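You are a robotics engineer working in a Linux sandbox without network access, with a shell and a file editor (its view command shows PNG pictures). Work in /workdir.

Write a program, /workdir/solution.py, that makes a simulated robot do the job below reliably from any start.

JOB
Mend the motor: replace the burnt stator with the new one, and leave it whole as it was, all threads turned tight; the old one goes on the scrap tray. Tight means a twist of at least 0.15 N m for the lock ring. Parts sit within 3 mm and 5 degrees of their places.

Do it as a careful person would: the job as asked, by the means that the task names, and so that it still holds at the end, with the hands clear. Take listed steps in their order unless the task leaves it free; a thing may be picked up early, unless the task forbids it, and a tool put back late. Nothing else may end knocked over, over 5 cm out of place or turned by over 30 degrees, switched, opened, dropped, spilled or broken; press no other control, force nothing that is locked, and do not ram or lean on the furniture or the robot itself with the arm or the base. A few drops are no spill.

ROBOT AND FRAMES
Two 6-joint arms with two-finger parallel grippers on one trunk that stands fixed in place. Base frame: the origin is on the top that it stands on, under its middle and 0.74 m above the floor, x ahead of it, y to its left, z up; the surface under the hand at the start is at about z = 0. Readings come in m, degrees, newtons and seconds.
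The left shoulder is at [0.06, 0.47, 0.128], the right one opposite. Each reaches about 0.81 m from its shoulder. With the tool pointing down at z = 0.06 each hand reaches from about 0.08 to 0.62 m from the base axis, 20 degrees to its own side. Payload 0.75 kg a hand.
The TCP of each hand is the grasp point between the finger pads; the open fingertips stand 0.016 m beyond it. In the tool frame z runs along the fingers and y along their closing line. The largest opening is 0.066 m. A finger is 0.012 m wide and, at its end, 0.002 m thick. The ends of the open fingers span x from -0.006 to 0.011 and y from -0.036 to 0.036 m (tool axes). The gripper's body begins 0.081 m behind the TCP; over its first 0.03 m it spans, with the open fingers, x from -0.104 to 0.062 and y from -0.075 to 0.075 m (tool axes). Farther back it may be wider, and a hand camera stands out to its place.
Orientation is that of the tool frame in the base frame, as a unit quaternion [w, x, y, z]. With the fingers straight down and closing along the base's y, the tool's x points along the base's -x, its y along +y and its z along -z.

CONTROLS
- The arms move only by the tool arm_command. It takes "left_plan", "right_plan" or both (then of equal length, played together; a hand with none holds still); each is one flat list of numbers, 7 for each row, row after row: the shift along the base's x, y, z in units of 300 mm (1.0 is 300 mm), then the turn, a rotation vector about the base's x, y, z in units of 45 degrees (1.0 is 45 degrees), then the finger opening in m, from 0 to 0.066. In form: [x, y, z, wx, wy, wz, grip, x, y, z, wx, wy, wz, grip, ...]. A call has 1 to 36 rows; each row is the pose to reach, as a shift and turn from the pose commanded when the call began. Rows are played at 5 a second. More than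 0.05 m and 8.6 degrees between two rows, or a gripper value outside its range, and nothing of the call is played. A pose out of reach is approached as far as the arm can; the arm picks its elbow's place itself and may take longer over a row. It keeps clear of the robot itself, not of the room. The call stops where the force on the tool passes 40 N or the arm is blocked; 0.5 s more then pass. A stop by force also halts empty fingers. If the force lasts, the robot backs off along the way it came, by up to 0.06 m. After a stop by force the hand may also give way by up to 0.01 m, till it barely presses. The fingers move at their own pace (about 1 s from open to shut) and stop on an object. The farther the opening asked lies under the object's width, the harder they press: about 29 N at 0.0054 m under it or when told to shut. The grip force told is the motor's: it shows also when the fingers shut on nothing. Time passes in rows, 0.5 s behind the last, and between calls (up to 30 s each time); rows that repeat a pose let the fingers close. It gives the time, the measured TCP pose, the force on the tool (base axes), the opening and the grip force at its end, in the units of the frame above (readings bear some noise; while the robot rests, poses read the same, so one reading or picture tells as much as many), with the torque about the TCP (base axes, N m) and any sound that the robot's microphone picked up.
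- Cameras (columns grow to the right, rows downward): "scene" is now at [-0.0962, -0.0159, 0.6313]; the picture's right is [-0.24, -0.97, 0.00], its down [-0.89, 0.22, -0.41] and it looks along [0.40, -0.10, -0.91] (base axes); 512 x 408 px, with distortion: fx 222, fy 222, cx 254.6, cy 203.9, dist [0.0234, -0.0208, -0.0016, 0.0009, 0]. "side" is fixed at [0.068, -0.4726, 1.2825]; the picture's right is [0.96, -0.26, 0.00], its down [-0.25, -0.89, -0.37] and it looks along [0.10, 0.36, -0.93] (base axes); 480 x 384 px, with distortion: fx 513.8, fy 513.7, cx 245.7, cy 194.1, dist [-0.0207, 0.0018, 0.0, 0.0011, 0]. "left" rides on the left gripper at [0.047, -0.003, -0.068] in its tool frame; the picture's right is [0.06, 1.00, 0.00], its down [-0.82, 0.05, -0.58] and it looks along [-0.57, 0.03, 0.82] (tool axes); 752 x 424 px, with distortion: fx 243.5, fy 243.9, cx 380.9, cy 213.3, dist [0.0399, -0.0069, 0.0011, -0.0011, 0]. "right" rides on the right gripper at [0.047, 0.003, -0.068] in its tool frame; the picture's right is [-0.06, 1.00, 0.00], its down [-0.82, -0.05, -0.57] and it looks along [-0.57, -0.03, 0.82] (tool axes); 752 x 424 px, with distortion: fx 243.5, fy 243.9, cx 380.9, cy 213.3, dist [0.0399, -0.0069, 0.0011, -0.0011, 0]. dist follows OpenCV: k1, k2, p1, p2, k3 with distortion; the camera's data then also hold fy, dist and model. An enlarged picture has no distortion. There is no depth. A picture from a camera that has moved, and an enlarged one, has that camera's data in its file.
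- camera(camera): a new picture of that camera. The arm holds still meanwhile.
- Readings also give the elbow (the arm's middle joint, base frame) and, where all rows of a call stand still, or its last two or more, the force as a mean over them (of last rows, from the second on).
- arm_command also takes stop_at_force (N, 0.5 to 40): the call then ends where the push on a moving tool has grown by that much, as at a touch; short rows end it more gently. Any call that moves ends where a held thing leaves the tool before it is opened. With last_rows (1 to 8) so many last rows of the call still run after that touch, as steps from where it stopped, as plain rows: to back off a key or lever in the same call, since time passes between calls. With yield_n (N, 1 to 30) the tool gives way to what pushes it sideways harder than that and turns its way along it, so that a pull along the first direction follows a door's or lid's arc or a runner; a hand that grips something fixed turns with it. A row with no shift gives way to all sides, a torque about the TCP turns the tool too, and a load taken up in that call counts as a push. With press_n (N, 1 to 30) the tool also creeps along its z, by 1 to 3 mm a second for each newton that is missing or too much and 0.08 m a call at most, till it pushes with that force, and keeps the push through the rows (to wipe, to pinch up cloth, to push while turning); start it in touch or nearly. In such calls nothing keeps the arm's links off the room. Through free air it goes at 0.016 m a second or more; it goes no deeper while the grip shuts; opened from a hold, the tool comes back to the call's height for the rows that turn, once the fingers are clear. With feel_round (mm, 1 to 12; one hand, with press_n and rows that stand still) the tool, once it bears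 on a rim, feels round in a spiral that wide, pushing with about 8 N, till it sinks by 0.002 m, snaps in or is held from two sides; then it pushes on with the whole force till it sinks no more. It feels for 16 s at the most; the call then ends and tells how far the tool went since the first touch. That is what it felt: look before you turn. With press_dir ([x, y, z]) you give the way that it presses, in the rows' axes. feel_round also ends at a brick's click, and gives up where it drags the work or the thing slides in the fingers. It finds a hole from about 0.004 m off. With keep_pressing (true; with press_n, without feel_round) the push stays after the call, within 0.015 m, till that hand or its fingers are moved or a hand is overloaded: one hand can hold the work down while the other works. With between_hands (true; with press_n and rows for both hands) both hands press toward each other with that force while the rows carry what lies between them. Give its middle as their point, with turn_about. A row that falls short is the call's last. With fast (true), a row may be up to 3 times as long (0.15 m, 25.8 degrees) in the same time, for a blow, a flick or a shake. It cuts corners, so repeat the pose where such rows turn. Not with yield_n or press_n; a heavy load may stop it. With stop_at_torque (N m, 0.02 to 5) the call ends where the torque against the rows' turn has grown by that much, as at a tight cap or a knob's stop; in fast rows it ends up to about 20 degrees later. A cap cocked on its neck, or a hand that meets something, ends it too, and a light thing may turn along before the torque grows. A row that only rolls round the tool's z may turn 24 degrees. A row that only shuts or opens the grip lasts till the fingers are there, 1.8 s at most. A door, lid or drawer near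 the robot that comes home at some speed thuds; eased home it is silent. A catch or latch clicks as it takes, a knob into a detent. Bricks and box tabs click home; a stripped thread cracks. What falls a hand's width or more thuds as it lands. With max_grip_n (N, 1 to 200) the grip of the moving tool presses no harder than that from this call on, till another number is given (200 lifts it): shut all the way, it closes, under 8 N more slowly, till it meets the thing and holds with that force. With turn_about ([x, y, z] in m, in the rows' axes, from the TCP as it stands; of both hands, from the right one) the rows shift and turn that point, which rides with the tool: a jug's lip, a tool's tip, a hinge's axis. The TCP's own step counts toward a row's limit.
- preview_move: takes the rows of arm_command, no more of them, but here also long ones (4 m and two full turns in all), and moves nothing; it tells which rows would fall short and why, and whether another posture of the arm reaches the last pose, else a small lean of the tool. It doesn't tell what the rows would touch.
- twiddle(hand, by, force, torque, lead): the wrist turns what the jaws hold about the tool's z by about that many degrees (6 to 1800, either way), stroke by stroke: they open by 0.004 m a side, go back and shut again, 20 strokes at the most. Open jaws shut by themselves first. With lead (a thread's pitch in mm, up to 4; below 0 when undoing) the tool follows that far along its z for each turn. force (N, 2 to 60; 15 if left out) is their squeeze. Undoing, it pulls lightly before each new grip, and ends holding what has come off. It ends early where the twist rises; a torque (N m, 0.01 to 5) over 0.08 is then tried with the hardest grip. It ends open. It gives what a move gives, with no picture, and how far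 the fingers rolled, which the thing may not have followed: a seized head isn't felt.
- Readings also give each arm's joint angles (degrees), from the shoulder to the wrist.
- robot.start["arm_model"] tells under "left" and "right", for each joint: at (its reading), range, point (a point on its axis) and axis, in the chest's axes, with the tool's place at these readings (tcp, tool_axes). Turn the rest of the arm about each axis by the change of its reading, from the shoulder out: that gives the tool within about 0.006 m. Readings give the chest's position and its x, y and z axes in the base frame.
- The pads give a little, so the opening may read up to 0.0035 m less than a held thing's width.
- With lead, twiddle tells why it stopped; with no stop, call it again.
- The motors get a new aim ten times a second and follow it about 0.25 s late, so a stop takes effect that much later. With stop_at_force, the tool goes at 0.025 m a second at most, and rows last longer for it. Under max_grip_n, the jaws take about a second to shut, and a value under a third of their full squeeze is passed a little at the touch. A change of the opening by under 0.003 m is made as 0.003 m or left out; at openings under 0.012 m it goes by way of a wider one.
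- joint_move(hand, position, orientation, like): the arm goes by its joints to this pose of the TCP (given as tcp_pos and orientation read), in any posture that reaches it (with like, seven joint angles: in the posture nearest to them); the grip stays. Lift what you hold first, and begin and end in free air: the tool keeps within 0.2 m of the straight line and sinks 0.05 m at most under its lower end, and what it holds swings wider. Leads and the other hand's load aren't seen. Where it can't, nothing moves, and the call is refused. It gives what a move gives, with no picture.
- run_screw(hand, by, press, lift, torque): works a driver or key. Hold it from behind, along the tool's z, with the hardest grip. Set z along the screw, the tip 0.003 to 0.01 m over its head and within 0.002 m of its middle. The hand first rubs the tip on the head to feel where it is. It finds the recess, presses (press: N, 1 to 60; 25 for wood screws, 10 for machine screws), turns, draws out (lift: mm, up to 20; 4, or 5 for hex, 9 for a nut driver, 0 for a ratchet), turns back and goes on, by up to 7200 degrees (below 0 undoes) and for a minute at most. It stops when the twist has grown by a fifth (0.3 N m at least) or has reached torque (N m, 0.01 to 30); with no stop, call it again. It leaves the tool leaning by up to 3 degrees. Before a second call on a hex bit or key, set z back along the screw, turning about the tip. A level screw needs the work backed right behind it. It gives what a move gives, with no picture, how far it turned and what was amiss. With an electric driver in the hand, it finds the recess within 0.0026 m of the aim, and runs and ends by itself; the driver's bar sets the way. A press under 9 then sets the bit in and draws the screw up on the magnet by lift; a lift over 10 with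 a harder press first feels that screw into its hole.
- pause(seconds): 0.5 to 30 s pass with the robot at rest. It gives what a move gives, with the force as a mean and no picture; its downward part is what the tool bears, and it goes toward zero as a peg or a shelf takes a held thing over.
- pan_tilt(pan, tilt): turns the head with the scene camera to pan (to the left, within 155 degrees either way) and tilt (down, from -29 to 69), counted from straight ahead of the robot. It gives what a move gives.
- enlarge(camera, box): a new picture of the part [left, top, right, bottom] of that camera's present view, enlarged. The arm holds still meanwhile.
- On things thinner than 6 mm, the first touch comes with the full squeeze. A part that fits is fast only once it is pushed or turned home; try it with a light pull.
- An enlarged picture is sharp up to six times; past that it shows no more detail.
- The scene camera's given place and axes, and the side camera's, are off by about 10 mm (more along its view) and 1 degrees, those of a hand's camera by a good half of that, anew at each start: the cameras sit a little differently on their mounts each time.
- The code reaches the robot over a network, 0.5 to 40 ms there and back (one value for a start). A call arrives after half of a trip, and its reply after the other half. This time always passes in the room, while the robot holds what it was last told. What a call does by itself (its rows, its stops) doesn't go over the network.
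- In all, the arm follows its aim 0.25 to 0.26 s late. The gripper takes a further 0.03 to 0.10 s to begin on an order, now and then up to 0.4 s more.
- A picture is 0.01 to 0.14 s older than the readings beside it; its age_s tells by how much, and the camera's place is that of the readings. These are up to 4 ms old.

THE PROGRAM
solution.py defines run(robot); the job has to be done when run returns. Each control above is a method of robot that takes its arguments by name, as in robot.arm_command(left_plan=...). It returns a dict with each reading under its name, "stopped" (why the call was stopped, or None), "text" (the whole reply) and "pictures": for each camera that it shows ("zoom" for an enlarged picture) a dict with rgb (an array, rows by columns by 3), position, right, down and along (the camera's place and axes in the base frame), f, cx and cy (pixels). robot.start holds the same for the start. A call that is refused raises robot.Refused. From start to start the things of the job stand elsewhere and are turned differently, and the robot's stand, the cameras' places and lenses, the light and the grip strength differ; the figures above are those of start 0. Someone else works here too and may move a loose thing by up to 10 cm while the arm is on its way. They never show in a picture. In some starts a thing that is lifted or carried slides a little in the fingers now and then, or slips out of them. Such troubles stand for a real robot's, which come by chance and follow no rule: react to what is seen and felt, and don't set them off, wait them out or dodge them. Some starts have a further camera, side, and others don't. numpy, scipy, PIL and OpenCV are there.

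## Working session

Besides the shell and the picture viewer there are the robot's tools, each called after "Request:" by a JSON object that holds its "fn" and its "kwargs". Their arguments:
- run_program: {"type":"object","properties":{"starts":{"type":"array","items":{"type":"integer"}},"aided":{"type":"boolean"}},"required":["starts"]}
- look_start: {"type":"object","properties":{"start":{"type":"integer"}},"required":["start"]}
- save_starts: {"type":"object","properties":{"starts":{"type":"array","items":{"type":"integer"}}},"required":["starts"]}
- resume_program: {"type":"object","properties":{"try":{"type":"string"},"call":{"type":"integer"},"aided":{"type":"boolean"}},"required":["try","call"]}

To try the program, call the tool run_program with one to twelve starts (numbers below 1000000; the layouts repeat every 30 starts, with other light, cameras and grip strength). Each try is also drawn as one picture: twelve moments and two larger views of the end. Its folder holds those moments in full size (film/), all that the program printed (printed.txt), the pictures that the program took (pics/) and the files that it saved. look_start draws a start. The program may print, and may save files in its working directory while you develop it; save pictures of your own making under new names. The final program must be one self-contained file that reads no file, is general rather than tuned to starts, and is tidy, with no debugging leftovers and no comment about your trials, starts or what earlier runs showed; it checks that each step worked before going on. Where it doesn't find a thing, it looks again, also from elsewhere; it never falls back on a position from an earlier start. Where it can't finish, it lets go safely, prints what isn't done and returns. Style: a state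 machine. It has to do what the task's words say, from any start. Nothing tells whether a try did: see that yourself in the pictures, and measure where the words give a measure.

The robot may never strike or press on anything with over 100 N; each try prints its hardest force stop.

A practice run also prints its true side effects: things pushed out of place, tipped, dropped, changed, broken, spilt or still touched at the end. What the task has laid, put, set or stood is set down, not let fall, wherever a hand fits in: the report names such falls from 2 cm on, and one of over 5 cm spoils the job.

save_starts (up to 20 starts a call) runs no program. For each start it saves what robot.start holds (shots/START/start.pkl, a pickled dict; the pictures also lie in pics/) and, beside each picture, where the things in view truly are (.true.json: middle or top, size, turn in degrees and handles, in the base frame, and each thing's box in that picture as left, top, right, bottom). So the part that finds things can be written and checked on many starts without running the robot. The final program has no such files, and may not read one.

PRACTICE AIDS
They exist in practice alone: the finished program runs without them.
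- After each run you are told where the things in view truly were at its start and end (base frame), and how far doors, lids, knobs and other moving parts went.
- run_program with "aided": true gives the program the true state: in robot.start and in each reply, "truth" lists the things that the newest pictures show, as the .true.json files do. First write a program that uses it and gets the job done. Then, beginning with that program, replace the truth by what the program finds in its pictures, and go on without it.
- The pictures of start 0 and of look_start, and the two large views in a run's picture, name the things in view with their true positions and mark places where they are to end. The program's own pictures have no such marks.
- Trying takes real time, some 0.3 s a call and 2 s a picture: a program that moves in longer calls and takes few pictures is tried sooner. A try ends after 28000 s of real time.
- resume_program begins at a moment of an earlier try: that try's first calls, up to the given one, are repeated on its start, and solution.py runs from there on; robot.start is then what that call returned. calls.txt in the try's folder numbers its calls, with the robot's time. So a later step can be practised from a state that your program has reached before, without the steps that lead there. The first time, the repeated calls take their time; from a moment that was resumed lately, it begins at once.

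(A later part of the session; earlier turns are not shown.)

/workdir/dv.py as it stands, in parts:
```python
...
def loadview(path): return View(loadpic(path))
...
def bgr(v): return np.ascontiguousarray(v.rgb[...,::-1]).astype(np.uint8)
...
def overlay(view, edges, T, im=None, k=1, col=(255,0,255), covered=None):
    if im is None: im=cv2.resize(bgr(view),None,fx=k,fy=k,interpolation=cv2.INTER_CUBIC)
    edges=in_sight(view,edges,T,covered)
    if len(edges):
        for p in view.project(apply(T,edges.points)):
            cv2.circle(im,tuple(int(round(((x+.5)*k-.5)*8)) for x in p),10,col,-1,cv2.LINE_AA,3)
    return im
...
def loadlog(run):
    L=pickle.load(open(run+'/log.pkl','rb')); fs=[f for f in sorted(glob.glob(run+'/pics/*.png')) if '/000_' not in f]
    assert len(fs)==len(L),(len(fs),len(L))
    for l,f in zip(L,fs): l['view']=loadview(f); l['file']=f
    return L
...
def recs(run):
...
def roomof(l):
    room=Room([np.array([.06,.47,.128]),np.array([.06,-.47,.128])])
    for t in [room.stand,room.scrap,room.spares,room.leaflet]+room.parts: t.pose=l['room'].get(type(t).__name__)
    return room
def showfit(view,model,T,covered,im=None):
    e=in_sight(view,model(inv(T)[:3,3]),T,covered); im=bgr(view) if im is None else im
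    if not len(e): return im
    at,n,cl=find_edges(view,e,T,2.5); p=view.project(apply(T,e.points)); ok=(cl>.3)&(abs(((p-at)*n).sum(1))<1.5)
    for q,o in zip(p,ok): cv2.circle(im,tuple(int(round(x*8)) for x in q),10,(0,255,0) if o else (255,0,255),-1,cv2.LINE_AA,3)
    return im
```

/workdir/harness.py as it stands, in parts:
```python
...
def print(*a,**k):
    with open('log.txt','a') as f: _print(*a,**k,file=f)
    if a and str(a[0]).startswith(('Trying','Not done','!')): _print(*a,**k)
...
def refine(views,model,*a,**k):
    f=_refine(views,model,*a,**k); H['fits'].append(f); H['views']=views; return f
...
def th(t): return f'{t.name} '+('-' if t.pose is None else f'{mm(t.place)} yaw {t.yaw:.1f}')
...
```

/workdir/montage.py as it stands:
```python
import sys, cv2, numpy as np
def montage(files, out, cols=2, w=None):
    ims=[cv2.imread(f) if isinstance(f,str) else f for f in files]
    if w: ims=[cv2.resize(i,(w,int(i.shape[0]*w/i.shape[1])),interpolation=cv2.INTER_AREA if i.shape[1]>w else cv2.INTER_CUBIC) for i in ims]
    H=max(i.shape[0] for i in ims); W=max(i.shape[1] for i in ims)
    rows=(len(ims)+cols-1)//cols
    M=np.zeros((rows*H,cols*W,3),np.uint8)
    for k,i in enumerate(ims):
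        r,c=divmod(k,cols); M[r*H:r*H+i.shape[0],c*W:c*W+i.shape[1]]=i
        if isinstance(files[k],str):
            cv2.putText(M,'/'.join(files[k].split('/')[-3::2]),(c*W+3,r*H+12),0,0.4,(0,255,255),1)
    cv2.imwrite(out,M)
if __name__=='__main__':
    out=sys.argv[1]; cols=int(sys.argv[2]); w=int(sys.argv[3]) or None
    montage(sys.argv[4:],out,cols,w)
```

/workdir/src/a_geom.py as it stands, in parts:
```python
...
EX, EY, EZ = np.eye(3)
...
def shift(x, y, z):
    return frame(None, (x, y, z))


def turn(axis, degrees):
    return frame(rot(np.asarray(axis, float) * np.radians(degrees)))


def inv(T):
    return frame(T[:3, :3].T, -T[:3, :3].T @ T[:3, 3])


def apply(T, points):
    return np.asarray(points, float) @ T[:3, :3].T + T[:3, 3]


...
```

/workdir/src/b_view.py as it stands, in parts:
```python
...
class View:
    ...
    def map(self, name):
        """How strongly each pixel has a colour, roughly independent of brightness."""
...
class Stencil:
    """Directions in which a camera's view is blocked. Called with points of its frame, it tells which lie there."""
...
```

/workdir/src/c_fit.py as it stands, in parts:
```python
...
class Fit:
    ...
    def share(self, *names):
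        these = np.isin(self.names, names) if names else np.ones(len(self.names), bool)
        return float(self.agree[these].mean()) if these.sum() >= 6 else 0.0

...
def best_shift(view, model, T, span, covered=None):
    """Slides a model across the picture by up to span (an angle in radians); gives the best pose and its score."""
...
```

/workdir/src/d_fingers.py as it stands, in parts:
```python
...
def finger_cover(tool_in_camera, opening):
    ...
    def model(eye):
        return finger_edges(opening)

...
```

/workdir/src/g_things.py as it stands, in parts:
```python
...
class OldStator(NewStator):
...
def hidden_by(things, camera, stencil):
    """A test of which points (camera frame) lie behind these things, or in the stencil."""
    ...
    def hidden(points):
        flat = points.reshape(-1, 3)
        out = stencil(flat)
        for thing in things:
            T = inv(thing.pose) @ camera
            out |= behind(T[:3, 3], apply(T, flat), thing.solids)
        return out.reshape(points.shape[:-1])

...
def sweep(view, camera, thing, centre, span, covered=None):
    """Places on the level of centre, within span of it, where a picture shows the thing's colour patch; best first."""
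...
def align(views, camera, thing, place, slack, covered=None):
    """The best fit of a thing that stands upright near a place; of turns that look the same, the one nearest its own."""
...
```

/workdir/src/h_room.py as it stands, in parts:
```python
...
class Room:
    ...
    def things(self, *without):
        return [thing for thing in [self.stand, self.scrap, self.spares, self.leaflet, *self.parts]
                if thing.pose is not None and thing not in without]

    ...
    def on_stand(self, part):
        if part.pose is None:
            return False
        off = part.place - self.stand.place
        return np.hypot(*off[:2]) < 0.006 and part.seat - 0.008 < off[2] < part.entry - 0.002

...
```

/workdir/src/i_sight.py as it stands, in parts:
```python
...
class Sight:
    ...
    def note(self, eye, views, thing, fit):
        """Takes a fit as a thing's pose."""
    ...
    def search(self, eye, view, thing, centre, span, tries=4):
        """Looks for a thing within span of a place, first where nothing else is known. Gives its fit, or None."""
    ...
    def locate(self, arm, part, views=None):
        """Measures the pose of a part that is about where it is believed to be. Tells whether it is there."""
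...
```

View /workdir/v/a.png

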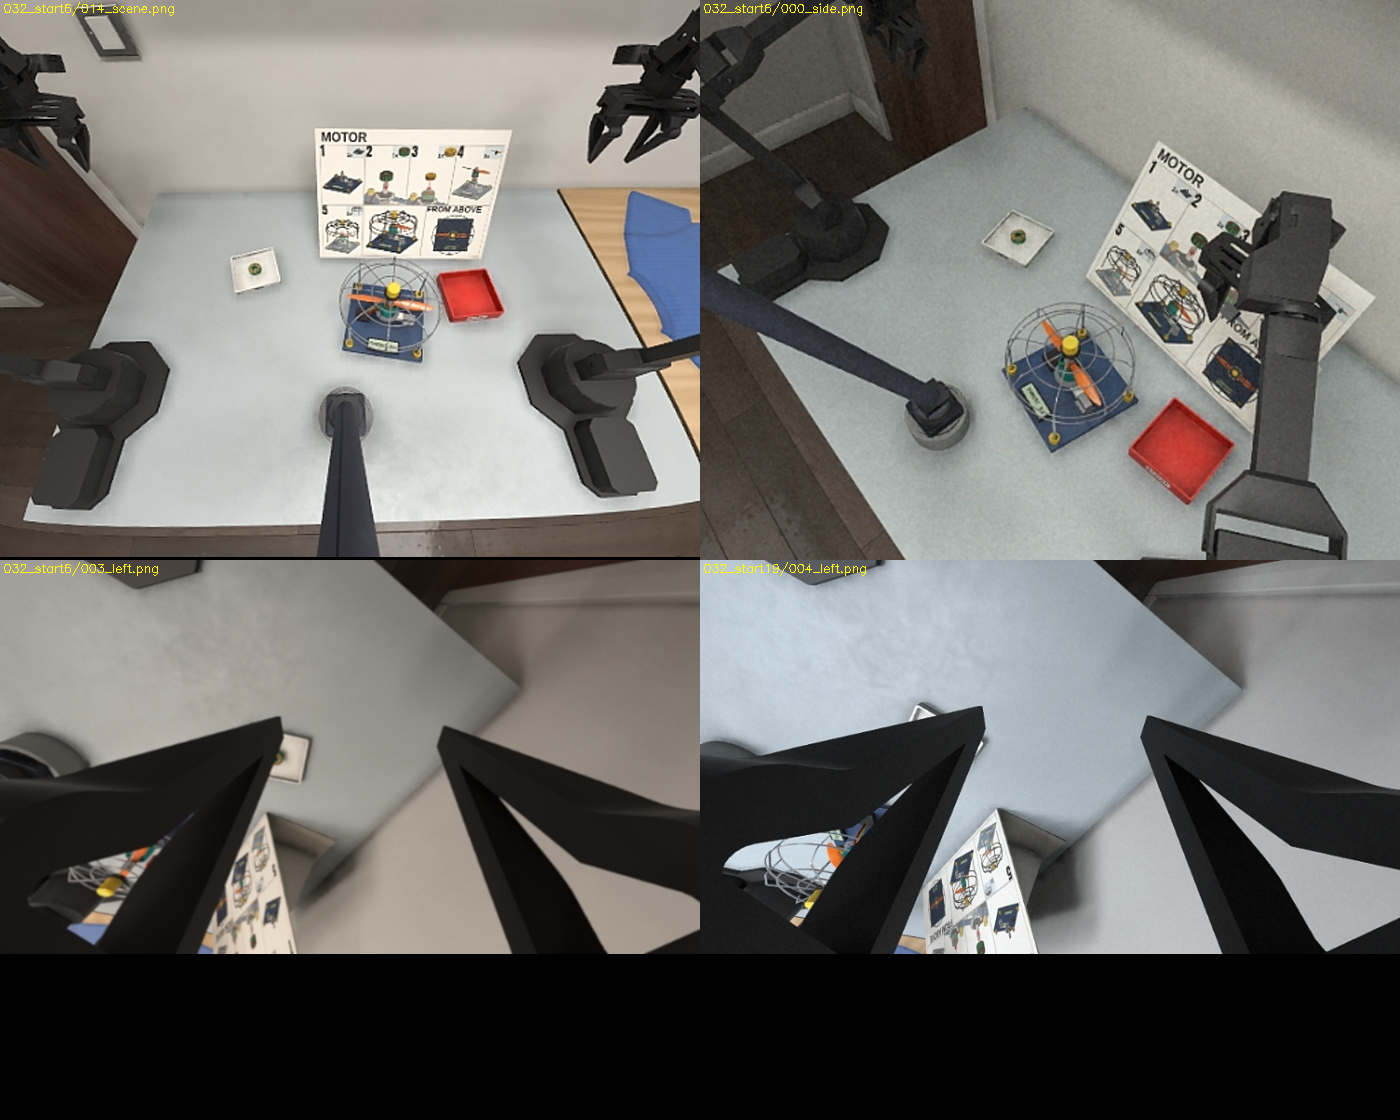

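```bash
cd /workdir && for s in 2 19; do echo "--- $s"; sed -n '/== ROTOR_ON/,/== GUARD_ON/p' runs/032_start$s/log.txt | cut -c1-330; done
```

```text
--- 2
== ROTOR_ON call 476 t=592.7 real 570s cpu 27s
  [479] fly: miss [ -0.9   0.8 -10.7] l tip=[174.5 212.7 104.6] roll=-1 lean=[ 2.  -0.4] F=[ 3.9 -4.6  0.6] w=0.0659
  [481] search: left True 0.81/6 rotor [174.3 216.2   2.7] yaw -158.5 moved [0.6 2.7 3.4]
  [485] locate: True 0.94/1 rotor [174.5 215.   -0.8] yaw -158.5 moved [ 0.1 -1.2 -3.5]
  [492] grip: tilt 0 hold [0.4 0.3 0. ] l tip=[174.3 214.5  43.8] roll=-3 lean=[-0.1  0.2] F=[-0.6  3.5 -0.4] w=0.0167 part=[174.5 215.   -0.8] lean 0.0 yaw -158.5
      [493] stopped in row 3 (left hand): the held thing left the tool; the commanded pose is now the measured one None
Trying to push the rotor on: the left arm was stopped: stopped in row 3 (left hand): the held thing left the tool; the commanded pose is now the measured one.
== RECOVER call 493 t=611.9 real 584s cpu 27s
  [498] fly: miss [-3.1  4.4  1.5] l tip=[372.8 465.6 248.5] roll=1 lean=[0.3 0. ] F=[-4.9 -0.4 -4.6] w=0.035
  [501] search: scene True 0.91/6 rotor [171.5 213.5   0. ] yaw -157.2 moved [ -3.   -1.4 -29.9]
== ROTOR_ON call 501 t=622.5 real 592s cpu 28s
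  [504] fly: miss [ 1.  -0.6  1.3] l tip=[170.6 214.2  93.2] roll=-1 lean=[-0.   0.4] F=[-0.6  5.9 -1.1] w=0.0659
  [506] search: left True 0.88/6 rotor [171.6 213.8   1.6] yaw -157.5 moved [0.  0.2 1.6]
  [510] locate: True 0.95/1 rotor [171.7 212.7  -0.8] yaw -157.5 moved [ 0.1 -1.1 -2.4]
  [515] grip: tilt 0 hold [ 0.1  0.3 -0.1] l tip=[171.5 212.5  43.6] roll=-1 lean=[-0.3 -0.2] F=[ 1.2 -1.5  3.6] w=0.0167 part=[171.7 212.7  -0.8] lean 0.0 yaw -157.5
  [518] fly: miss [-0.8  1.9  1.1] l tip=[270.9  69.  148.3] roll=76 lean=[-0.2 -0.1] F=[ 3.9 -9.   0.9] w=0.0167 part=[270.6  69.3 103.9] lean 0.2 yaw -75.6
  [520] hold: 0.88 [ 0.2  0.2 -0.7] [-0.2  0.2 -0. ] l tip=[270.9  69.  148.3] roll=76 lean=[-0.2 -0.1] F=[ 3.9 -9.   0.9] w=0.0167 part=[270.9  69.  103.5] lean 0.1 yaw -75.6
  [520] stand: 0.82/4 corr [-1.6 -2.2  0. ] [-0.  -0.4 -0.1] thrust stand [270.   71.1  -0. ] yaw 13.9
  [524] hold: 0.90 [ 0.1  0.1 -0. ] [-0.2  0.1  0. ] l tip=[271.4  71.9 140.3] roll=76 lean=[-0.3 -0.2] F=[ 3.3 -5.5  1.4] w=0.0167 part=[271.6  72.   94.9] lean 0.5 yaw -76.2
  [524] stand: 0.82/4 corr [ 0.5  0.6 -0. ] [-0.1  0.2  0.1] thrust stand [270.   71.1  -0. ] yaw 13.9
  [529] hold: 0.88 [ 0.   0.  -0.1] [-0.  -0.1  0. ] l tip=[270.5  71.1 140.3] roll=76 lean=[-0.5  0. ] F=[ 0.3 -0.7 -1. ] w=0.0167 part=[270.5  70.9  94.8] lean 0.1 yaw -75.8
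  [529] stand: 0.85/4 corr [-0.4 -0.2  0.1] [ 0.1 -0.2 -0.1] thrust stand [270.   71.1  -0. ] yaw 13.9
  [541] enter: True (0.2,-1.5,7.4)1 (0.2,-1.4,7.4)0 (0.1,-1.3,7.2)2 (-0.3,0.7,7.2)1 (-0.1,0.3,7.0)1 (-0.2,0.3,7.0)1 (0.4,-0.7,5.1)2 (0.1,-0.5,2.6)2 (0.1,-0.2,0.1)2 (-0.1,-0.1,-1.8)2 (-0.5,0.4,-3.7)3 (-0.4,-0.0,-4.6)2
      [562] heard: snap 'snap'
  [562] feel: True 80.9:2 79.4:2 78.2:2 76.1:2 74.6:3 72.5:2 70.2:2 68.2:2 66.6:2 64.3:2 62.2:2 61.7:5 61.1:6 60.8:11 60.8:13 60.8:16 60.7:17 60.7:18 60.6:20 60.0:20 58.9:22
  [565] release: l tip=[269.6  70.1 104.3] roll=76 lean=[-2.1 -0.8] F=[-0.3  1.9 -5.9] w=0.0167 part=[270.5  68.8  58.8] lean 1.9 yaw -76.2
  [567] stand: 0.84/2 corr [ 0.   0.7 -0.1] [-0.2 -0.1 -0. ] thrust stand [270.   71.1  -0. ] yaw 13.9
  [567] locate: True 0.95/1 rotor [270.   71.1  60.5] yaw -67.8 moved [0.  0.  1.6]
== GUARD_ON call 567 t=682.8 real 647s cpu 30s
--- 19
== ROTOR_ON call 501 t=622.7 real 578s cpu 28s
  [504] fly: miss [ -0.9  -0.3 -10.2] r tip=[ 135.5 -242.5  104.4] roll=30 lean=[3.2 2.3] F=[1.5 4.9 0. ] w=0.0661
  [507] search: right False 0.26/12 rotor [ 134.6 -242.8   -0.3] yaw -168.9 moved [0. 0. 0.]
Trying to push the rotor on: the rotor isn't seen where it was expected.
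== RECOVER call 507 t=631.8 real 585s cpu 28s
  [512] fly: miss [-1.3 -4.3  2.8] r tip=[ 371.6 -465.6  247.2] roll=-1 lean=[-1.   0.6] F=[-4.3  0.2 -2.8] w=0.0661
  [515] search: scene True 0.92/6 rotor [ 133.  -243.4   -0.1] yaw -168.9 moved [-1.6 -0.6  0.2]
== ROTOR_ON call 515 t=642.4 real 592s cpu 29s
  [518] fly: miss [0.7 1.4 0.6] r tip=[ 132.3 -244.8   93.8] roll=29 lean=[0.5 0.2] F=[-1.1 -4.6 -1.5] w=0.0661
  [520] search: right True 0.69/6 rotor [ 135.2 -240.9   -6.2] yaw -169.1 moved [ 2.2  2.4 -6.1]
  [524] locate: True 0.94/1 rotor [ 134.9 -241.7   -0.4] yaw -168.5 moved [-0.4 -0.8  5.8]
  [526] grip: tilt 0 hold [-1.  -0.1 -0.3] r tip=[ 135.  -242.7   43.8] roll=29 lean=[0.  0.2] F=[0.2 0.8 6.5] w=0.0167 part=[ 134.9 -241.7   -0.4] lean 0.0 yaw -168.5
  [529] fly: miss [-0.2 -2.6  0.4] r tip=[216.4 -74.  148.8] roll=-53 lean=[-0.4  0.1] F=[2.5 9.  0.3] w=0.0167 part=[217.5 -74.1 104.6] lean 0.4 yaw 105.6
  [531] hold: 0.91 [ 0.1  0.  -0.5] [0.1 0.1 0. ] r tip=[216.4 -74.  148.8] roll=-53 lean=[-0.4  0.1] F=[2.5 9.  0.3] w=0.0167 part=[217.4 -74.1 104.7] lean 0.9 yaw 105.6
  [531] stand: 0.85/4 corr [-1.  -0.5  0. ] [-0.  -0.  -0.1] thrust stand [217.2 -76.5   0. ] yaw 16.2
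  [535] hold: 0.88 [0.1 0.2 0.1] [-0.2  0.2 -0. ] r tip=[217.5 -77.6 141.6] roll=-52 lean=[0.1 0.8] F=[1.9 2.2 1.7] w=0.0167 part=[217.9 -77.5  97.5] lean 0.3 yaw 106.1
  [535] stand: 0.84/4 corr [-0.2 -0.4  0.2] [ 0.1 -0.1  0. ] thrust stand [217.2 -76.5   0. ] yaw 16.2
  [538] hold: 0.87 [0.1 0.  0.5] [0.1 0.4 0. ] r tip=[216.7 -76.4 141.2] roll=-52 lean=[0.5 0.7] F=[0.1 0.3 1.1] w=0.0167 part=[217.1 -75.9  97.2] lean 0.6 yaw 105.6
  [538] stand: 0.82/4 corr [ 0.3 -0.1  0. ] [0. 0. 0.] thrust stand [217.2 -76.5   0. ] yaw 16.2
  [545] enter: True (-0.4,0.5,8.7)1 (0.1,-0.6,5.9)1 (-0.7,-0.8,2.6)-0 (-0.4,0.6,0.2)2 (0.2,-0.1,-1.9)2 (0.0,-0.4,-3.5)2 (-0.2,-0.6,-5.2)2
      [566] heard: snap 'snap'
  [566] feel: True 80.5:2 79.4:2 77.5:3 75.4:3 74.0:1 71.0:1 69.0:1 66.9:2 64.9:2 62.9:2 62.4:5 62.1:9 62.0:11 61.9:14 61.9:15 61.7:17 61.7:18 61.4:20 60.4:21 59.0:22 58.0:25
  [569] release: r tip=[216.6 -76.5 102.1] roll=-52 lean=[ 1.5 -0.3] F=[ 0.1  0.1 -5.9] w=0.0167 part=[217.6 -75.1  58.1] lean 2.0 yaw 105.6
  [571] stand: 0.87/2 corr [ 0.6  0.2 -0.1] [-0.1  0.3 -0. ] thrust stand [217.2 -76.5   0. ] yaw 16.2
  [571] locate: True 0.94/1 rotor [217.2 -76.5  60.2] yaw 109.9 moved [0.  0.  2.2]
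== GUARD_ON call 571 t=690.7 real 640s cpu 30s
```

```bash
cd /workdir && cat > t_x.py <<'EOF'
from dv import *
L=recs('runs/032_start19'); 
ims=[]
for l in L:
    if l['call'] in (507,520):
        vs=[loadview(f) for f in l['files']]; room=roomof(l); cam=l['cam']; th=room.rotor; th.pose=l['pre']
        hid=hidden_by([o for o in room.things(th) if o.solids],cam,finger_cover(l['tic'],l['opening']))
        pl=sweep(vs[0],cam,th,th.place,(.13,.13),hid); print(l['call'],l['files'],pl[:4])
        ims+= [overlay(vs[0],th.model(apply(inv(th.pose),cam[:3,3])),inv(cam)@th.pose),bgr(vs[-1])]
montage(ims,'v/a.png',2)
EOF
python3 t_x.py; cat src/c_fit.py
```

```text
507 ['runs/032_start19/pics/552_right.png', 'runs/032_start19/pics/554_zoom.png'] [[ 0.1362 -0.2475 -0.0003]
 [ 0.1926 -0.1409 -0.0003]]
520 ['runs/032_start19/pics/566_right.png', 'runs/032_start19/pics/567_zoom.png'] [[ 0.1346 -0.2418 -0.0001]
 [ 0.191  -0.1352 -0.0001]]

# ---------------------------------------------------------------- fitting a model's edges to pictures

class Edges:
    """Points on a model's edges: place, direction, the way to the inside, and the inside's colour.

    The colour "any" takes an edge of any colours; "wire" is the middle line of a wire of some radius.
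    """

    def __init__(self, points=(), along=(), inward=(), colour="", name=""):
        self.points = np.asarray(points, float).reshape(-1, 3)
        self.along = np.broadcast_to(np.asarray(along, float).reshape(-1, 3), self.points.shape)
        self.inward = np.broadcast_to(np.asarray(inward, float).reshape(-1, 3), self.points.shape)
        self.colour = np.full(len(self.points), colour, "U10")
        self.name = np.full(len(self.points), name, "U12")
        self.radius = np.zeros(len(self.points))

    def __len__(self):
        return len(self.points)

    def __add__(self, other):
        both = Edges()
        both.__dict__ = {k: np.concatenate([v, other.__dict__[k]]) for k, v in self.__dict__.items()}
        return both

    def __getitem__(self, keep):
        part = Edges()
        part.__dict__ = {k: v[keep] for k, v in self.__dict__.items()}
        return part

    def moved(self, T):
        new = self[:]
        new.points, new.along, new.inward = apply(T, self.points), self.along @ T[:3, :3].T, self.inward @ T[:3, :3].T
        return new

    def seen(self, view, T):
        """Pixels of the points and the picture's normals there, which point to the inside."""
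        at = view.project(apply(T, self.points))
        tangent = unit(view.project(apply(T, self.points + 1e-4 * self.along)) - at)
        normal = tangent[:, ::-1] * (1, -1)
        side = ((view.project(apply(T, self.points + 1e-4 * self.inward)) - at) * normal).sum(1)
        return at, normal * np.where(side < 0, -1, 1)[:, None]


def line(a, b, inward, colour, count=10, name=""):
    a, b = np.asarray(a, float), np.asarray(b, float)
    return Edges(a + (np.arange(count)[:, None] + 0.5) / count * (b - a), unit(b - a), inward, colour, name)


def circle(radius, z, colour, count=36, middle=(0, 0), name="", inward=None):
    angle = (np.arange(count) + 0.5) * 2 * np.pi / count
    out = np.stack([np.cos(angle), np.sin(angle), 0 * angle], 1)
    return Edges(radius * out + (middle[0], middle[1], z), np.cross(EZ, out), -out if inward is None else inward,
                 colour, name)


def wire(edges, radius):
    edges.radius[:] = radius
    return edges


def outline(eye, radius, low, high, colour, count=36, middle=(0, 0), name="", bevel=0.0):
    """The silhouette of an upright cylinder as seen from the eye."""
    foot = np.array([middle[0], middle[1], 0.0])
    off = (eye - foot) * (1, 1, 0)
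    edges = Edges()
    for z, sign in ((high, 1), (low, -1)):
        rim = circle(radius - bevel, z - sign * bevel, colour, count, middle, name)
        sight = unit(eye - rim.points)
        normal = unit(np.cross(rim.along, sight))
        normal *= np.sign((normal * (sign * EZ - rim.inward)).sum(1))[:, None]
        faces_eye = (-rim.inward * sight).sum(1) > 0
        rim.points = rim.points + bevel * normal
        edges += rim[faces_eye != ((eye[2] - z) * sign > 0)]
    if np.linalg.norm(off) > 1.05 * radius:
        half = np.degrees(np.arccos(radius / np.linalg.norm(off)))
        for sign in (1, -1):
            out = toward(heading(off) + sign * half)
            steps = max(2, int(count * (high - low) / (8 * radius)))
            edges += line(foot + radius * out + (low + bevel) * EZ, foot + radius * out + (high - bevel) * EZ,
                          -out, colour, steps, name)
    return edges


def behind(eye, points, solids):
    """Which points are hidden from the eye. Solids: (x, y, radius, low, high) or (lowest corner, highest corner)."""
    hidden = np.zeros(len(points), bool)
    way = eye - points
    way[np.abs(way) < 1e-9] = 1e-9
    start = 0.0012 / np.linalg.norm(way, axis=1)
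    for solid in solids:
        if len(solid) == 2:
            ends = (np.asarray(solid, float)[:, None] - points) / way
            enter, leave = ends.min(0).max(1), ends.max(0).min(1)
        else:
            x, y, radius, low, high = solid
            ends = (np.array([[low], [high]]) - points[:, 2]) / way[:, 2]
            off = points[:, :2] - (x, y)
            a, b = (way[:, :2] ** 2).sum(1), (off * way[:, :2]).sum(1)
            root = np.sqrt(np.maximum(b * b - a * ((off ** 2).sum(1) - radius ** 2), 0))
            enter, leave = np.maximum(ends.min(0), (-b - root) / a), np.minimum(ends.max(0), (root - b) / a)
        hidden |= np.minimum(leave, 1) > np.maximum(enter, start) + 1e-6
    return hidden


def profile(view, image, at, normal, offsets):
    """The picture along each point's normal, smoothed a little along the edge."""
    spots, side = at[:, None] + offsets[..., None] * normal[:, None], normal[:, None, ::-1] * (1, -1)
    return sum(view.sample(image, spots + k * side) for k in (-1.5, 0, 1.5)) / 3


def edge_response(view, colour, at, normal, offsets):
    """How much the picture, at offsets along each point's normal, looks like an edge with that colour inside."""
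    image = view.map(colour.lstrip("-"))
    change = profile(view, image, at, normal, offsets + 1) - profile(view, image, at, normal, offsets - 1)
    return np.linalg.norm(change, axis=2) if colour == "any" else -change if colour[0] == "-" else change


def find_edges(view, edges, T, reach):
    """For each point: the pixel where the nearest clear edge was found, the normal, and how clear it is."""
    at, normal = edges.seen(view, T)
    offsets = np.arange(-np.ceil(reach), np.ceil(reach) + 0.1, 0.5)
    response, wires = np.zeros((len(edges), len(offsets))), edges.colour == "wire"
    for colour in np.unique(edges.colour[~wires]):
        these = edges.colour == colour
        response[these] = edge_response(view, colour, at[these], normal[these], offsets)
    if wires.any():
        half = np.maximum(edges.radius * view.focal[0] / apply(T, edges.points)[:, 2], 1.3)[wires, None]
        sides = [edge_response(view, "any", at[wires], normal[wires], offsets + k * half) for k in (-1, 1)]
        response[wires] = np.sqrt(sides[0] * sides[1])
    peak = (response[:, 1:-1] >= response[:, :-2]) & (response[:, 1:-1] > response[:, 2:])
    merit = np.sqrt(np.maximum(response[:, 1:-1], 0)) * peak * np.exp(-0.5 * (offsets[1:-1] / reach) ** 2)
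    best = merit.argmax(1) + 1
    clear = np.clip((response[np.arange(len(edges)), best] - 0.03) / 0.07, 0, 1) * (merit.max(1) > 0)
    at = at + offsets[best, None] * normal
    return at + (edge_middle(view, at, normal) * ~wires)[:, None] * normal, normal, clear


def edge_middle(view, at, normal):
    """How far along the normal the raw colour is half way from one side's to the other's."""
    steps = np.arange(-3, 3.1, 0.5)
    colours = profile(view, view.rgb, at, normal, steps)
    change = colours[:, -3:].mean(1) - colours[:, :3].mean(1)
    slope = np.maximum(((colours[:, 2:] - colours[:, :-2]) * change[:, None]).sum(2), 0) ** 2 + 1e-6
    return (slope * steps[1:-1]).sum(1) / slope.sum(1)


def nudge(T, step):
    return T @ frame(rot(step[3:]), step[:3])


def in_sight(view, edges, T, covered):
    points = apply(T, edges.points)
    pixels = view.project(points)
    keep = view.inside(pixels, 4) & (points[:, 2] > 0.02)
    return edges[keep & ~covered(points) if covered else keep]


class Fit:
    """A model's pose in the camera's frame, with its covariance and the share of its edges that agree."""

    def __init__(self, pose, covariance, names, agree):
        self.pose, self.covariance, self.names, self.agree = pose, covariance, names, agree

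    def share(self, *names):
        these = np.isin(self.names, names) if names else np.ones(len(self.names), bool)
        return float(self.agree[these].mean()) if these.sum() >= 6 else 0.0

    def doubt(self, point=(0, 0, 0)):
        """Standard deviation, in the worst direction, of where a point of the model is."""
        J = np.hstack([np.eye(3), np.cross(point, np.eye(3))])
        return float(np.sqrt(np.linalg.eigvalsh(J @ self.covariance @ J.T)[-1]))


def refine(views, model, guess, slack, reaches, covered=None, prior=None):
    """Moves a model (a function of the eye's place) from a guess onto its edges in views from one camera place.

    slack: how far the prior pose may be off along and about the model's axes (m, degrees).
    reaches: how far to search in each round, as an angle in thousandths of a radian.
    """
    prior, T = guess if prior is None else prior, guess
    stiffness = 1 / np.concatenate([slack[:3], np.radians(slack[3:])]) ** 2
    normal_matrix, names, agree = np.diag(stiffness), np.zeros(0, "U12"), np.zeros(0)
    for reach in reaches:
        edges, found = model(inv(T)[:3, 3]), []
        for view in views:
            part = in_sight(view, edges, T, covered)
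            if len(part):
                pixels = float(np.clip(reach * 0.001 * view.focal[0], 2.5, 60))
                found.append((view, part, pixels) + find_edges(view, part, T, pixels))
        if not found:
            break

        def misses(pose):
            return np.concatenate([((view.project(apply(pose, part.points)) - at) * normal).sum(1)
                                   for view, part, _, at, normal, _ in found])

        clear = np.concatenate([item[5] for item in found])
        limit = np.concatenate([np.full(len(item[1]), item[2]) for item in found])
        for narrowing in (1.0, 0.7, 0.5, 0.35):
            miss = misses(T)
            J = np.stack([(misses(nudge(T, 1e-5 * e)) - miss) / 1e-5 for e in np.eye(6)], 1)
            weight = clear / (1 + (miss / np.maximum(0.5 * limit * narrowing, 0.7)) ** 2) ** 2
            away = inv(prior) @ T
            normal_matrix = J.T @ (J * weight[:, None]) + np.diag(stiffness)
            pull = J.T @ (weight * miss) + stiffness * np.concatenate([away[:3, 3], rotvec(away)])
            T = nudge(T, -np.linalg.solve(normal_matrix, pull))
        names = np.concatenate([item[1].name for item in found])
        agree = (clear > 0.3) & (np.abs(misses(T)) < 1.5)
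    return Fit(T, np.linalg.inv(normal_matrix), names, agree)


def best_shift(view, model, T, span, covered=None):
    """Slides a model across the picture by up to span (an angle in radians); gives the best pose and its score."""
    edges = in_sight(view, model(inv(T)[:3, 3]), T, covered)
    if len(edges) < 8:
        return T, 0.0
    at, normal = edges.seen(view, T)
    size = span * view.focal[0]
    shrink = max(1.0, size / 30)
    grid = np.stack(np.meshgrid(*[np.arange(-size, size + 1, shrink)] * 2), -1).reshape(-1, 2)
    score = np.zeros(len(grid))
    for colour in np.unique(edges.colour):
        if colour in ("any", "wire"):
            continue
        these = edges.colour == colour
        image = cv2.GaussianBlur(view.map(colour.lstrip("-")), (0, 0), shrink) * (-1 if colour[0] == "-" else 1)
        spots, across = at[these] + grid[:, None], 2 * shrink * normal[these]
        score += np.clip(view.sample(image, spots + across) - view.sample(image, spots - across), -0.1, 0.3).sum(1)
    middle = apply(T, edges.points).mean(0)
    target = view.rays(view.project(middle) + grid[score.argmax()]) * middle[2]
    return shift(*(target - middle)) @ T, float(score.max() / len(edges))
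```

View /workdir/v/a.png

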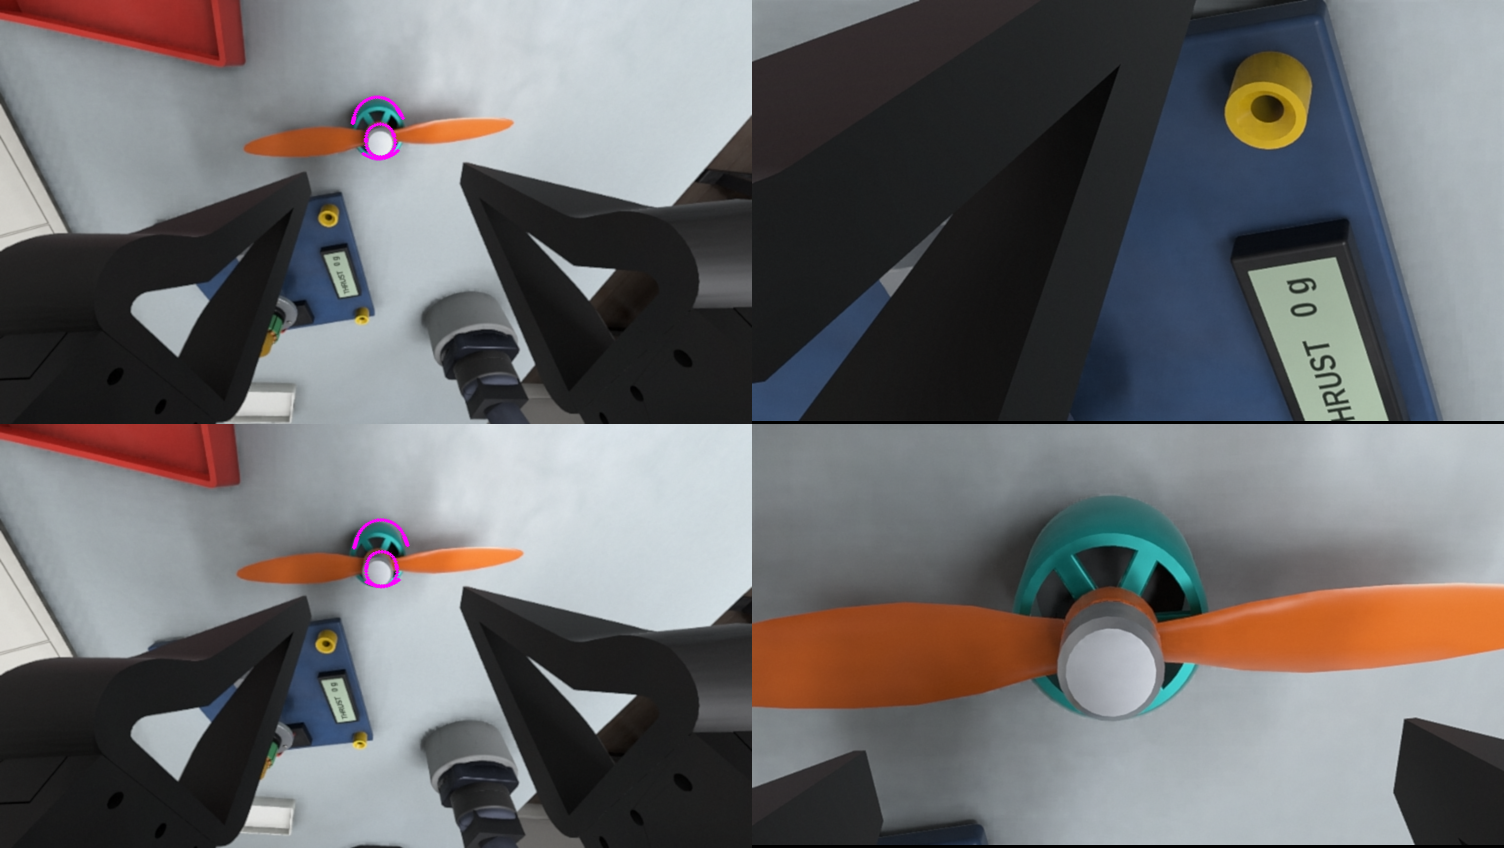

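```bash
cd /workdir && cat > t_x.py <<'EOF'
from dv import *
L=recs('runs/032_start19'); 
ims=[]
for l in L:
    if l['call'] in (507,520):
        fs=l['files'] if l['call']==520 else [l['files'][0],'runs/032_start19/pics/553_zoom.png']
        vs=[loadview(f) for f in fs]; room=roomof(l); cam=l['cam']; th=room.rotor; th.pose=l['pre']
        hid=hidden_by([o for o in room.things(th) if o.solids],cam,finger_cover(l['tic'],l['opening']))
        pl=sweep(vs[0],cam,th,th.place,(.13,.13),hid)[0]
        slack=[.02,.02,.01,1.5,1.5,10]
        f=align(vs,cam,th,pl,slack,hid); print(f.share(),(cam@f.pose)[:3,3]); ims.append(showfit(vs[-1],th.model,f.pose,hid))
        guess=inv(cam)@shift(*pl)@turn(EZ,th.yaw); d=np.linalg.norm(pl-cam[:3,3]); reach=1000*np.clip(.3*th.mark[1],.005,.009)/d
        p,s=best_shift(vs[-1],th.model,guess,.7*th.mark[1]/d,hid); ims.append(showfit(vs[-1],th.model,p,hid))
        for g in (guess,p,inv(cam)@th.pose):
            f=refine(vs,th.model,g,slack,[reach,reach/2,reach/4,4],hid,guess); print(' ',f.share(),(cam@f.pose)[:3,3],reach)
            f=refine(vs,th.model,g,slack,[20,12,8,5,4],hid,guess); print('    ',f.share(),(cam@f.pose)[:3,3])
        ims.append(cv2.cvtColor(np.clip(vs[-1].map('teal')*300+60,0,255).astype(np.uint8),cv2.COLOR_GRAY2BGR))
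montage(ims,'v/a.png',3,500)
EOF
python3 t_x.py; sed -n 1,60p src/b_view.py
```

```text
0.5396039603960396 [ 0.1343 -0.24   -0.0089]
  0.6298076923076923 [ 0.1327 -0.2393 -0.0077] 27.35079012281221
     0.696078431372549 [ 0.1349 -0.2411 -0.0053]
  0.54 [ 0.1341 -0.2395 -0.0092] 27.35079012281221
     0.6534653465346535 [ 0.1348 -0.241  -0.0072]
  0.5618556701030928 [ 0.1351 -0.2407 -0.0078] 27.35079012281221
     0.6568627450980392 [ 0.1346 -0.2409 -0.0075]
0.6862745098039216 [ 0.1352 -0.2409 -0.0062]
  0.6 [ 0.1351 -0.2413 -0.0043] 28.691164856702915
     0.825 [ 0.1352 -0.2416 -0.0017]
  0.595 [ 0.1351 -0.2414 -0.0052] 28.691164856702915
     0.6568627450980392 [ 0.1357 -0.2404 -0.0064]
  0.7058823529411765 [ 0.1353 -0.241  -0.0061] 28.691164856702915
     0.6617647058823529 [ 0.1357 -0.2405 -0.0066]

# ---------------------------------------------------------------- pictures

class View:
    """A picture with its lens, its camera's nominal place, and colour maps."""

    def __init__(self, picture):
        self.rgb = np.asarray(picture["rgb"], np.float32)[..., :3]
        self.height, self.width = self.rgb.shape[:2]
        self.focal = np.array([picture["f"], picture.get("fy", picture["f"])], float)
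        self.centre = np.array([picture["cx"], picture["cy"]], float)
        self.dist = np.array(picture.get("dist", np.zeros(5)), float)
        axes = np.array([picture["right"], picture["down"], picture["along"]], float).T
        u, _, vt = np.linalg.svd(axes)
        self.pose = frame(u @ vt, picture["position"])
        self.maps = {}

    def project(self, points):
        """Pixels of points given in the camera's frame."""
        points = np.asarray(points, float)
        depth = np.maximum(points[..., 2], 1e-3)
        x, y = np.clip(points[..., 0] / depth, -2.2, 2.2), np.clip(points[..., 1] / depth, -2.2, 2.2)
        k1, k2, p1, p2, k3 = self.dist
        r2 = x * x + y * y
        s2 = np.minimum(r2, 3.5)
        gain = 1 + s2 * (k1 + s2 * (k2 + s2 * k3))
        xd = x * gain + 2 * p1 * x * y + p2 * (r2 + 2 * x * x)
        yd = y * gain + p1 * (r2 + 2 * y * y) + 2 * p2 * x * y
        return np.stack([xd, yd], -1) * self.focal + self.centre

    def rays(self, pixels):
        """Directions, in the camera's frame and of depth 1, through pixels."""
        pixels = np.asarray(pixels, float)
        ray = np.concatenate([(pixels - self.centre) / self.focal, np.ones(pixels.shape[:-1] + (1,))], -1)
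        for _ in range(6):
            ray[..., :2] += (pixels - self.project(ray)) / self.focal
        return ray

    def inside(self, pixels, margin=2.0):
        return ((pixels[..., 0] > margin) & (pixels[..., 0] < self.width - 1 - margin)
                & (pixels[..., 1] > margin) & (pixels[..., 1] < self.height - 1 - margin))

    def map(self, name):
        """How strongly each pixel has a colour, roughly independent of brightness."""
        if name not in self.maps:
            r, g, b = np.moveaxis(cv2.GaussianBlur(self.rgb, (0, 0), 0.7), -1, 0)
            level = (r + g + b) / 3 + 25
            self.maps[name] = {
                "any": lambda: 2 * np.sqrt(np.stack([r, g, b], -1) / 255 + 0.02),
                "yellow": lambda: (np.minimum(r, 1.3 * g) - b) / level,
                "blue": lambda: (b - r) / level - 0.5 * np.sqrt(level / 255),
                "teal": lambda: (np.minimum(g, 1.25 * b) - r) / level,
                "green": lambda: (g - r) / level,
                "orange": lambda: np.minimum(r - g, 1.5 * (g - b)) / level,
                "coil": lambda: (np.minimum(np.maximum(r, g), 1.5 * g) - b) / level,
                "red": lambda: (r - 1.5 * g) / level,
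                "dark": lambda: -np.sqrt(np.maximum(np.maximum(r, g), b) / 255) * 1.5,
                "light": lambda: np.sqrt(np.minimum(np.minimum(r, g), b) / 255) * 1.5,
            }[name]().astype(np.float32)
        return self.maps[name]
```

View /workdir/v/a.png

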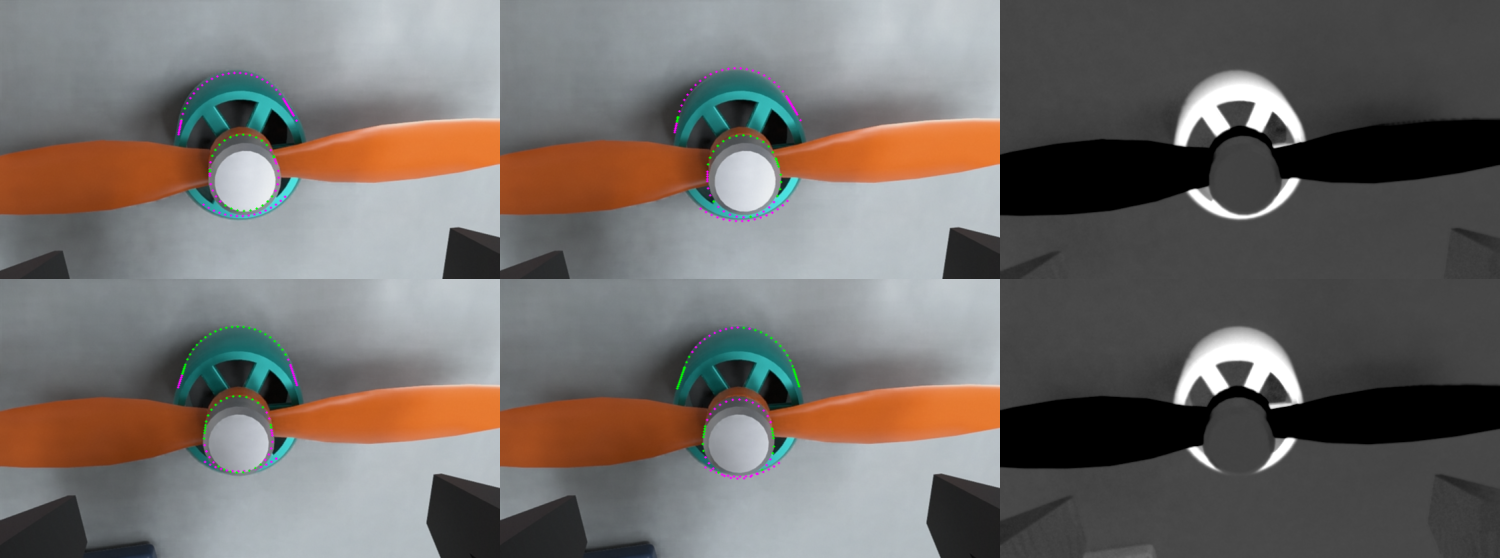

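```bash
cd /workdir && cat > t_bench.py <<'EOF'
from dv import *
import time, collections
class FakeArm(Arm):
    def __init__(s,l,vs): s.l,s.vs,s.name=l,vs,l['hand']
    def camera(s): return s.l['cam']
    def cover(s): return finger_cover(s.l['tic'],s.l['opening']) if s.l['tic'] is not None else Stencil()
    def closer(s,v,p): return s.vs
    def look(s): return s.vs[0]
def cases(pattern,tags,things=None):
    for run in sorted(glob.glob(pattern)):
        fs=sorted(glob.glob(run+'/pics/*.png'))
        for l in recs(run):
            if l['tag'] in tags and l['hand']!='scene' and (not things or l['thing'] in things) and l['pre'] is not None:
                f=l['files']
                if l['tag']=='search' and len(f)>1: f=[f[0],fs[fs.index(f[0])+1]]
                room=roomof(l); th=next(t for t in room.things() if type(t).__name__==l['thing']); th.pose=l['pre'].copy()
                yield run,l,[loadview(x) for x in f],room,th
if __name__=='__main__':
    out=collections.defaultdict(list); ims=[]
    for run,l,vs,room,th in cases(sys.argv[1],sys.argv[2].split(','),sys.argv[3:]):
        arm=FakeArm(l,vs); S=Sight(room); got=[]; note=S.note; S.note=lambda e,v,t,f:(got.append(f),note(e,v,t,f)); t0=time.time(); on=th in room.parts and room.on_stand(th); hid=S.hidden(arm,th)
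        r=S.search(arm,vs[0],th,th.place,(.13,.13),1) if l['tag']=='search' else S.locate(arm,th,vs)
        sh=got[0].share() if got else 0; z=(l['cam']@got[0].pose)[2,3]*1000 if got else np.nan
        out[l['tag'],l['thing'],'stand' if on else 'table'].append(f"{sh:.2f}/{z:.1f}"+(f"<{run[-7:]}:{l['call']}>" if sh<.7 else ''))
        if sh<.7: ims.append(showfit(vs[-1],th.model,got[0].pose if got else inv(l['cam'])@th.pose,hid))
    for k,v in sorted(out.items()): print(*k,' '.join(v))
    if ims: montage(ims[:12],'v/a.png',3,500)
EOF
time python3 t_bench.py 'runs/03[02]*' search,locate
```

```text
locate Guard stand 0.90/11.6 0.87/11.8 0.88/11.6 0.91/11.6 0.93/11.9 0.91/11.8 0.84/11.7 0.86/11.8 0.91/12.0
locate Guard table 0.85/2.5 0.86/3.3 0.82/-2.0 0.82/2.9 0.81/3.1 0.88/-1.3 0.87/-1.3 0.81/-2.1 0.80/-1.4 0.92/-0.2
locate NewStator stand 0.85/62.8 0.84/62.8 0.83/62.8 0.81/62.9
locate NewStator table 0.93/5.4 0.97/5.3 0.84/5.7 0.90/4.2
locate OldStator stand 0.56/62.5<_start1:218> 0.60/62.9<_start2:196> 0.69/63.1<_start0:185> 0.61/62.6<start19:191> 0.66/61.5<_start2:187>
locate OldStator table 0.98/7.2 0.98/6.5 0.90/4.6 0.96/6.4
locate Ring stand 0.93/77.2 0.93/78.2 0.92/78.9 0.96/79.7 0.94/80.3 0.92/80.2 0.87/80.1 0.91/79.9 0.93/79.2 0.87/78.2 0.92/77.4 0.87/77.1 0.89/77.5 0.93/78.1 0.94/79.1 0.95/79.6 0.92/77.4 0.95/78.5 0.94/79.0 0.93/79.9 0.87/79.9 0.96/80.0 0.91/79.6 0.89/78.9 0.92/77.9 0.91/77.1 0.87/77.1 0.90/77.3 0.94/78.0 0.94/79.0 0.93/79.7 0.86/80.1 0.85/80.1 0.85/79.6 0.86/78.6 0.86/77.6 0.88/76.9 0.93/77.5 0.93/78.1 0.92/79.1 0.97/79.8 0.92/79.6 0.96/80.0 0.88/79.1 0.90/78.2 0.86/77.4 0.90/76.9
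locate Ring table 0.97/0.6 0.98/1.0 0.99/-1.6 0.94/0.6 0.96/0.5 0.95/0.2 0.94/0.1 1.00/-1.2 0.99/-1.4
locate Rotor stand 0.97/60.3 0.97/60.3 0.96/61.1 0.88/60.2 0.91/60.1 0.95/60.4 0.94/60.2 0.96/61.2 0.95/60.5 0.96/60.3
locate Rotor table 0.93/-0.8 0.91/-1.4 0.91/-0.8 0.91/-0.9 0.89/0.5 0.91/-0.3 0.94/-0.4 0.91/-0.6 0.94/-0.8 0.95/-0.8
search Guard table 0.79/3.3 0.85/2.7 0.88/-1.2 0.77/-1.7
search NewStator table 0.91/5.7 0.85/5.2 0.86/5.7 0.87/4.7
search Ring table 1.00/1.1 0.97/0.0 0.94/0.3 0.94/-0.8
search Rotor table 0.66/5.8<_start1:548> 0.89/4.6 0.00/nan<start19:507> 0.69/-6.2<start19:520> 0.81/2.7 0.88/1.6
search ScrapTray table 1.00/2.6 0.63/-51.1<_start2:203> 0.00/nan<_start2:207> 0.85/1.2 0.99/-0.7 0.97/2.3
real	0m25.492s
user	0m25.470s
sys	0m0.776s
```

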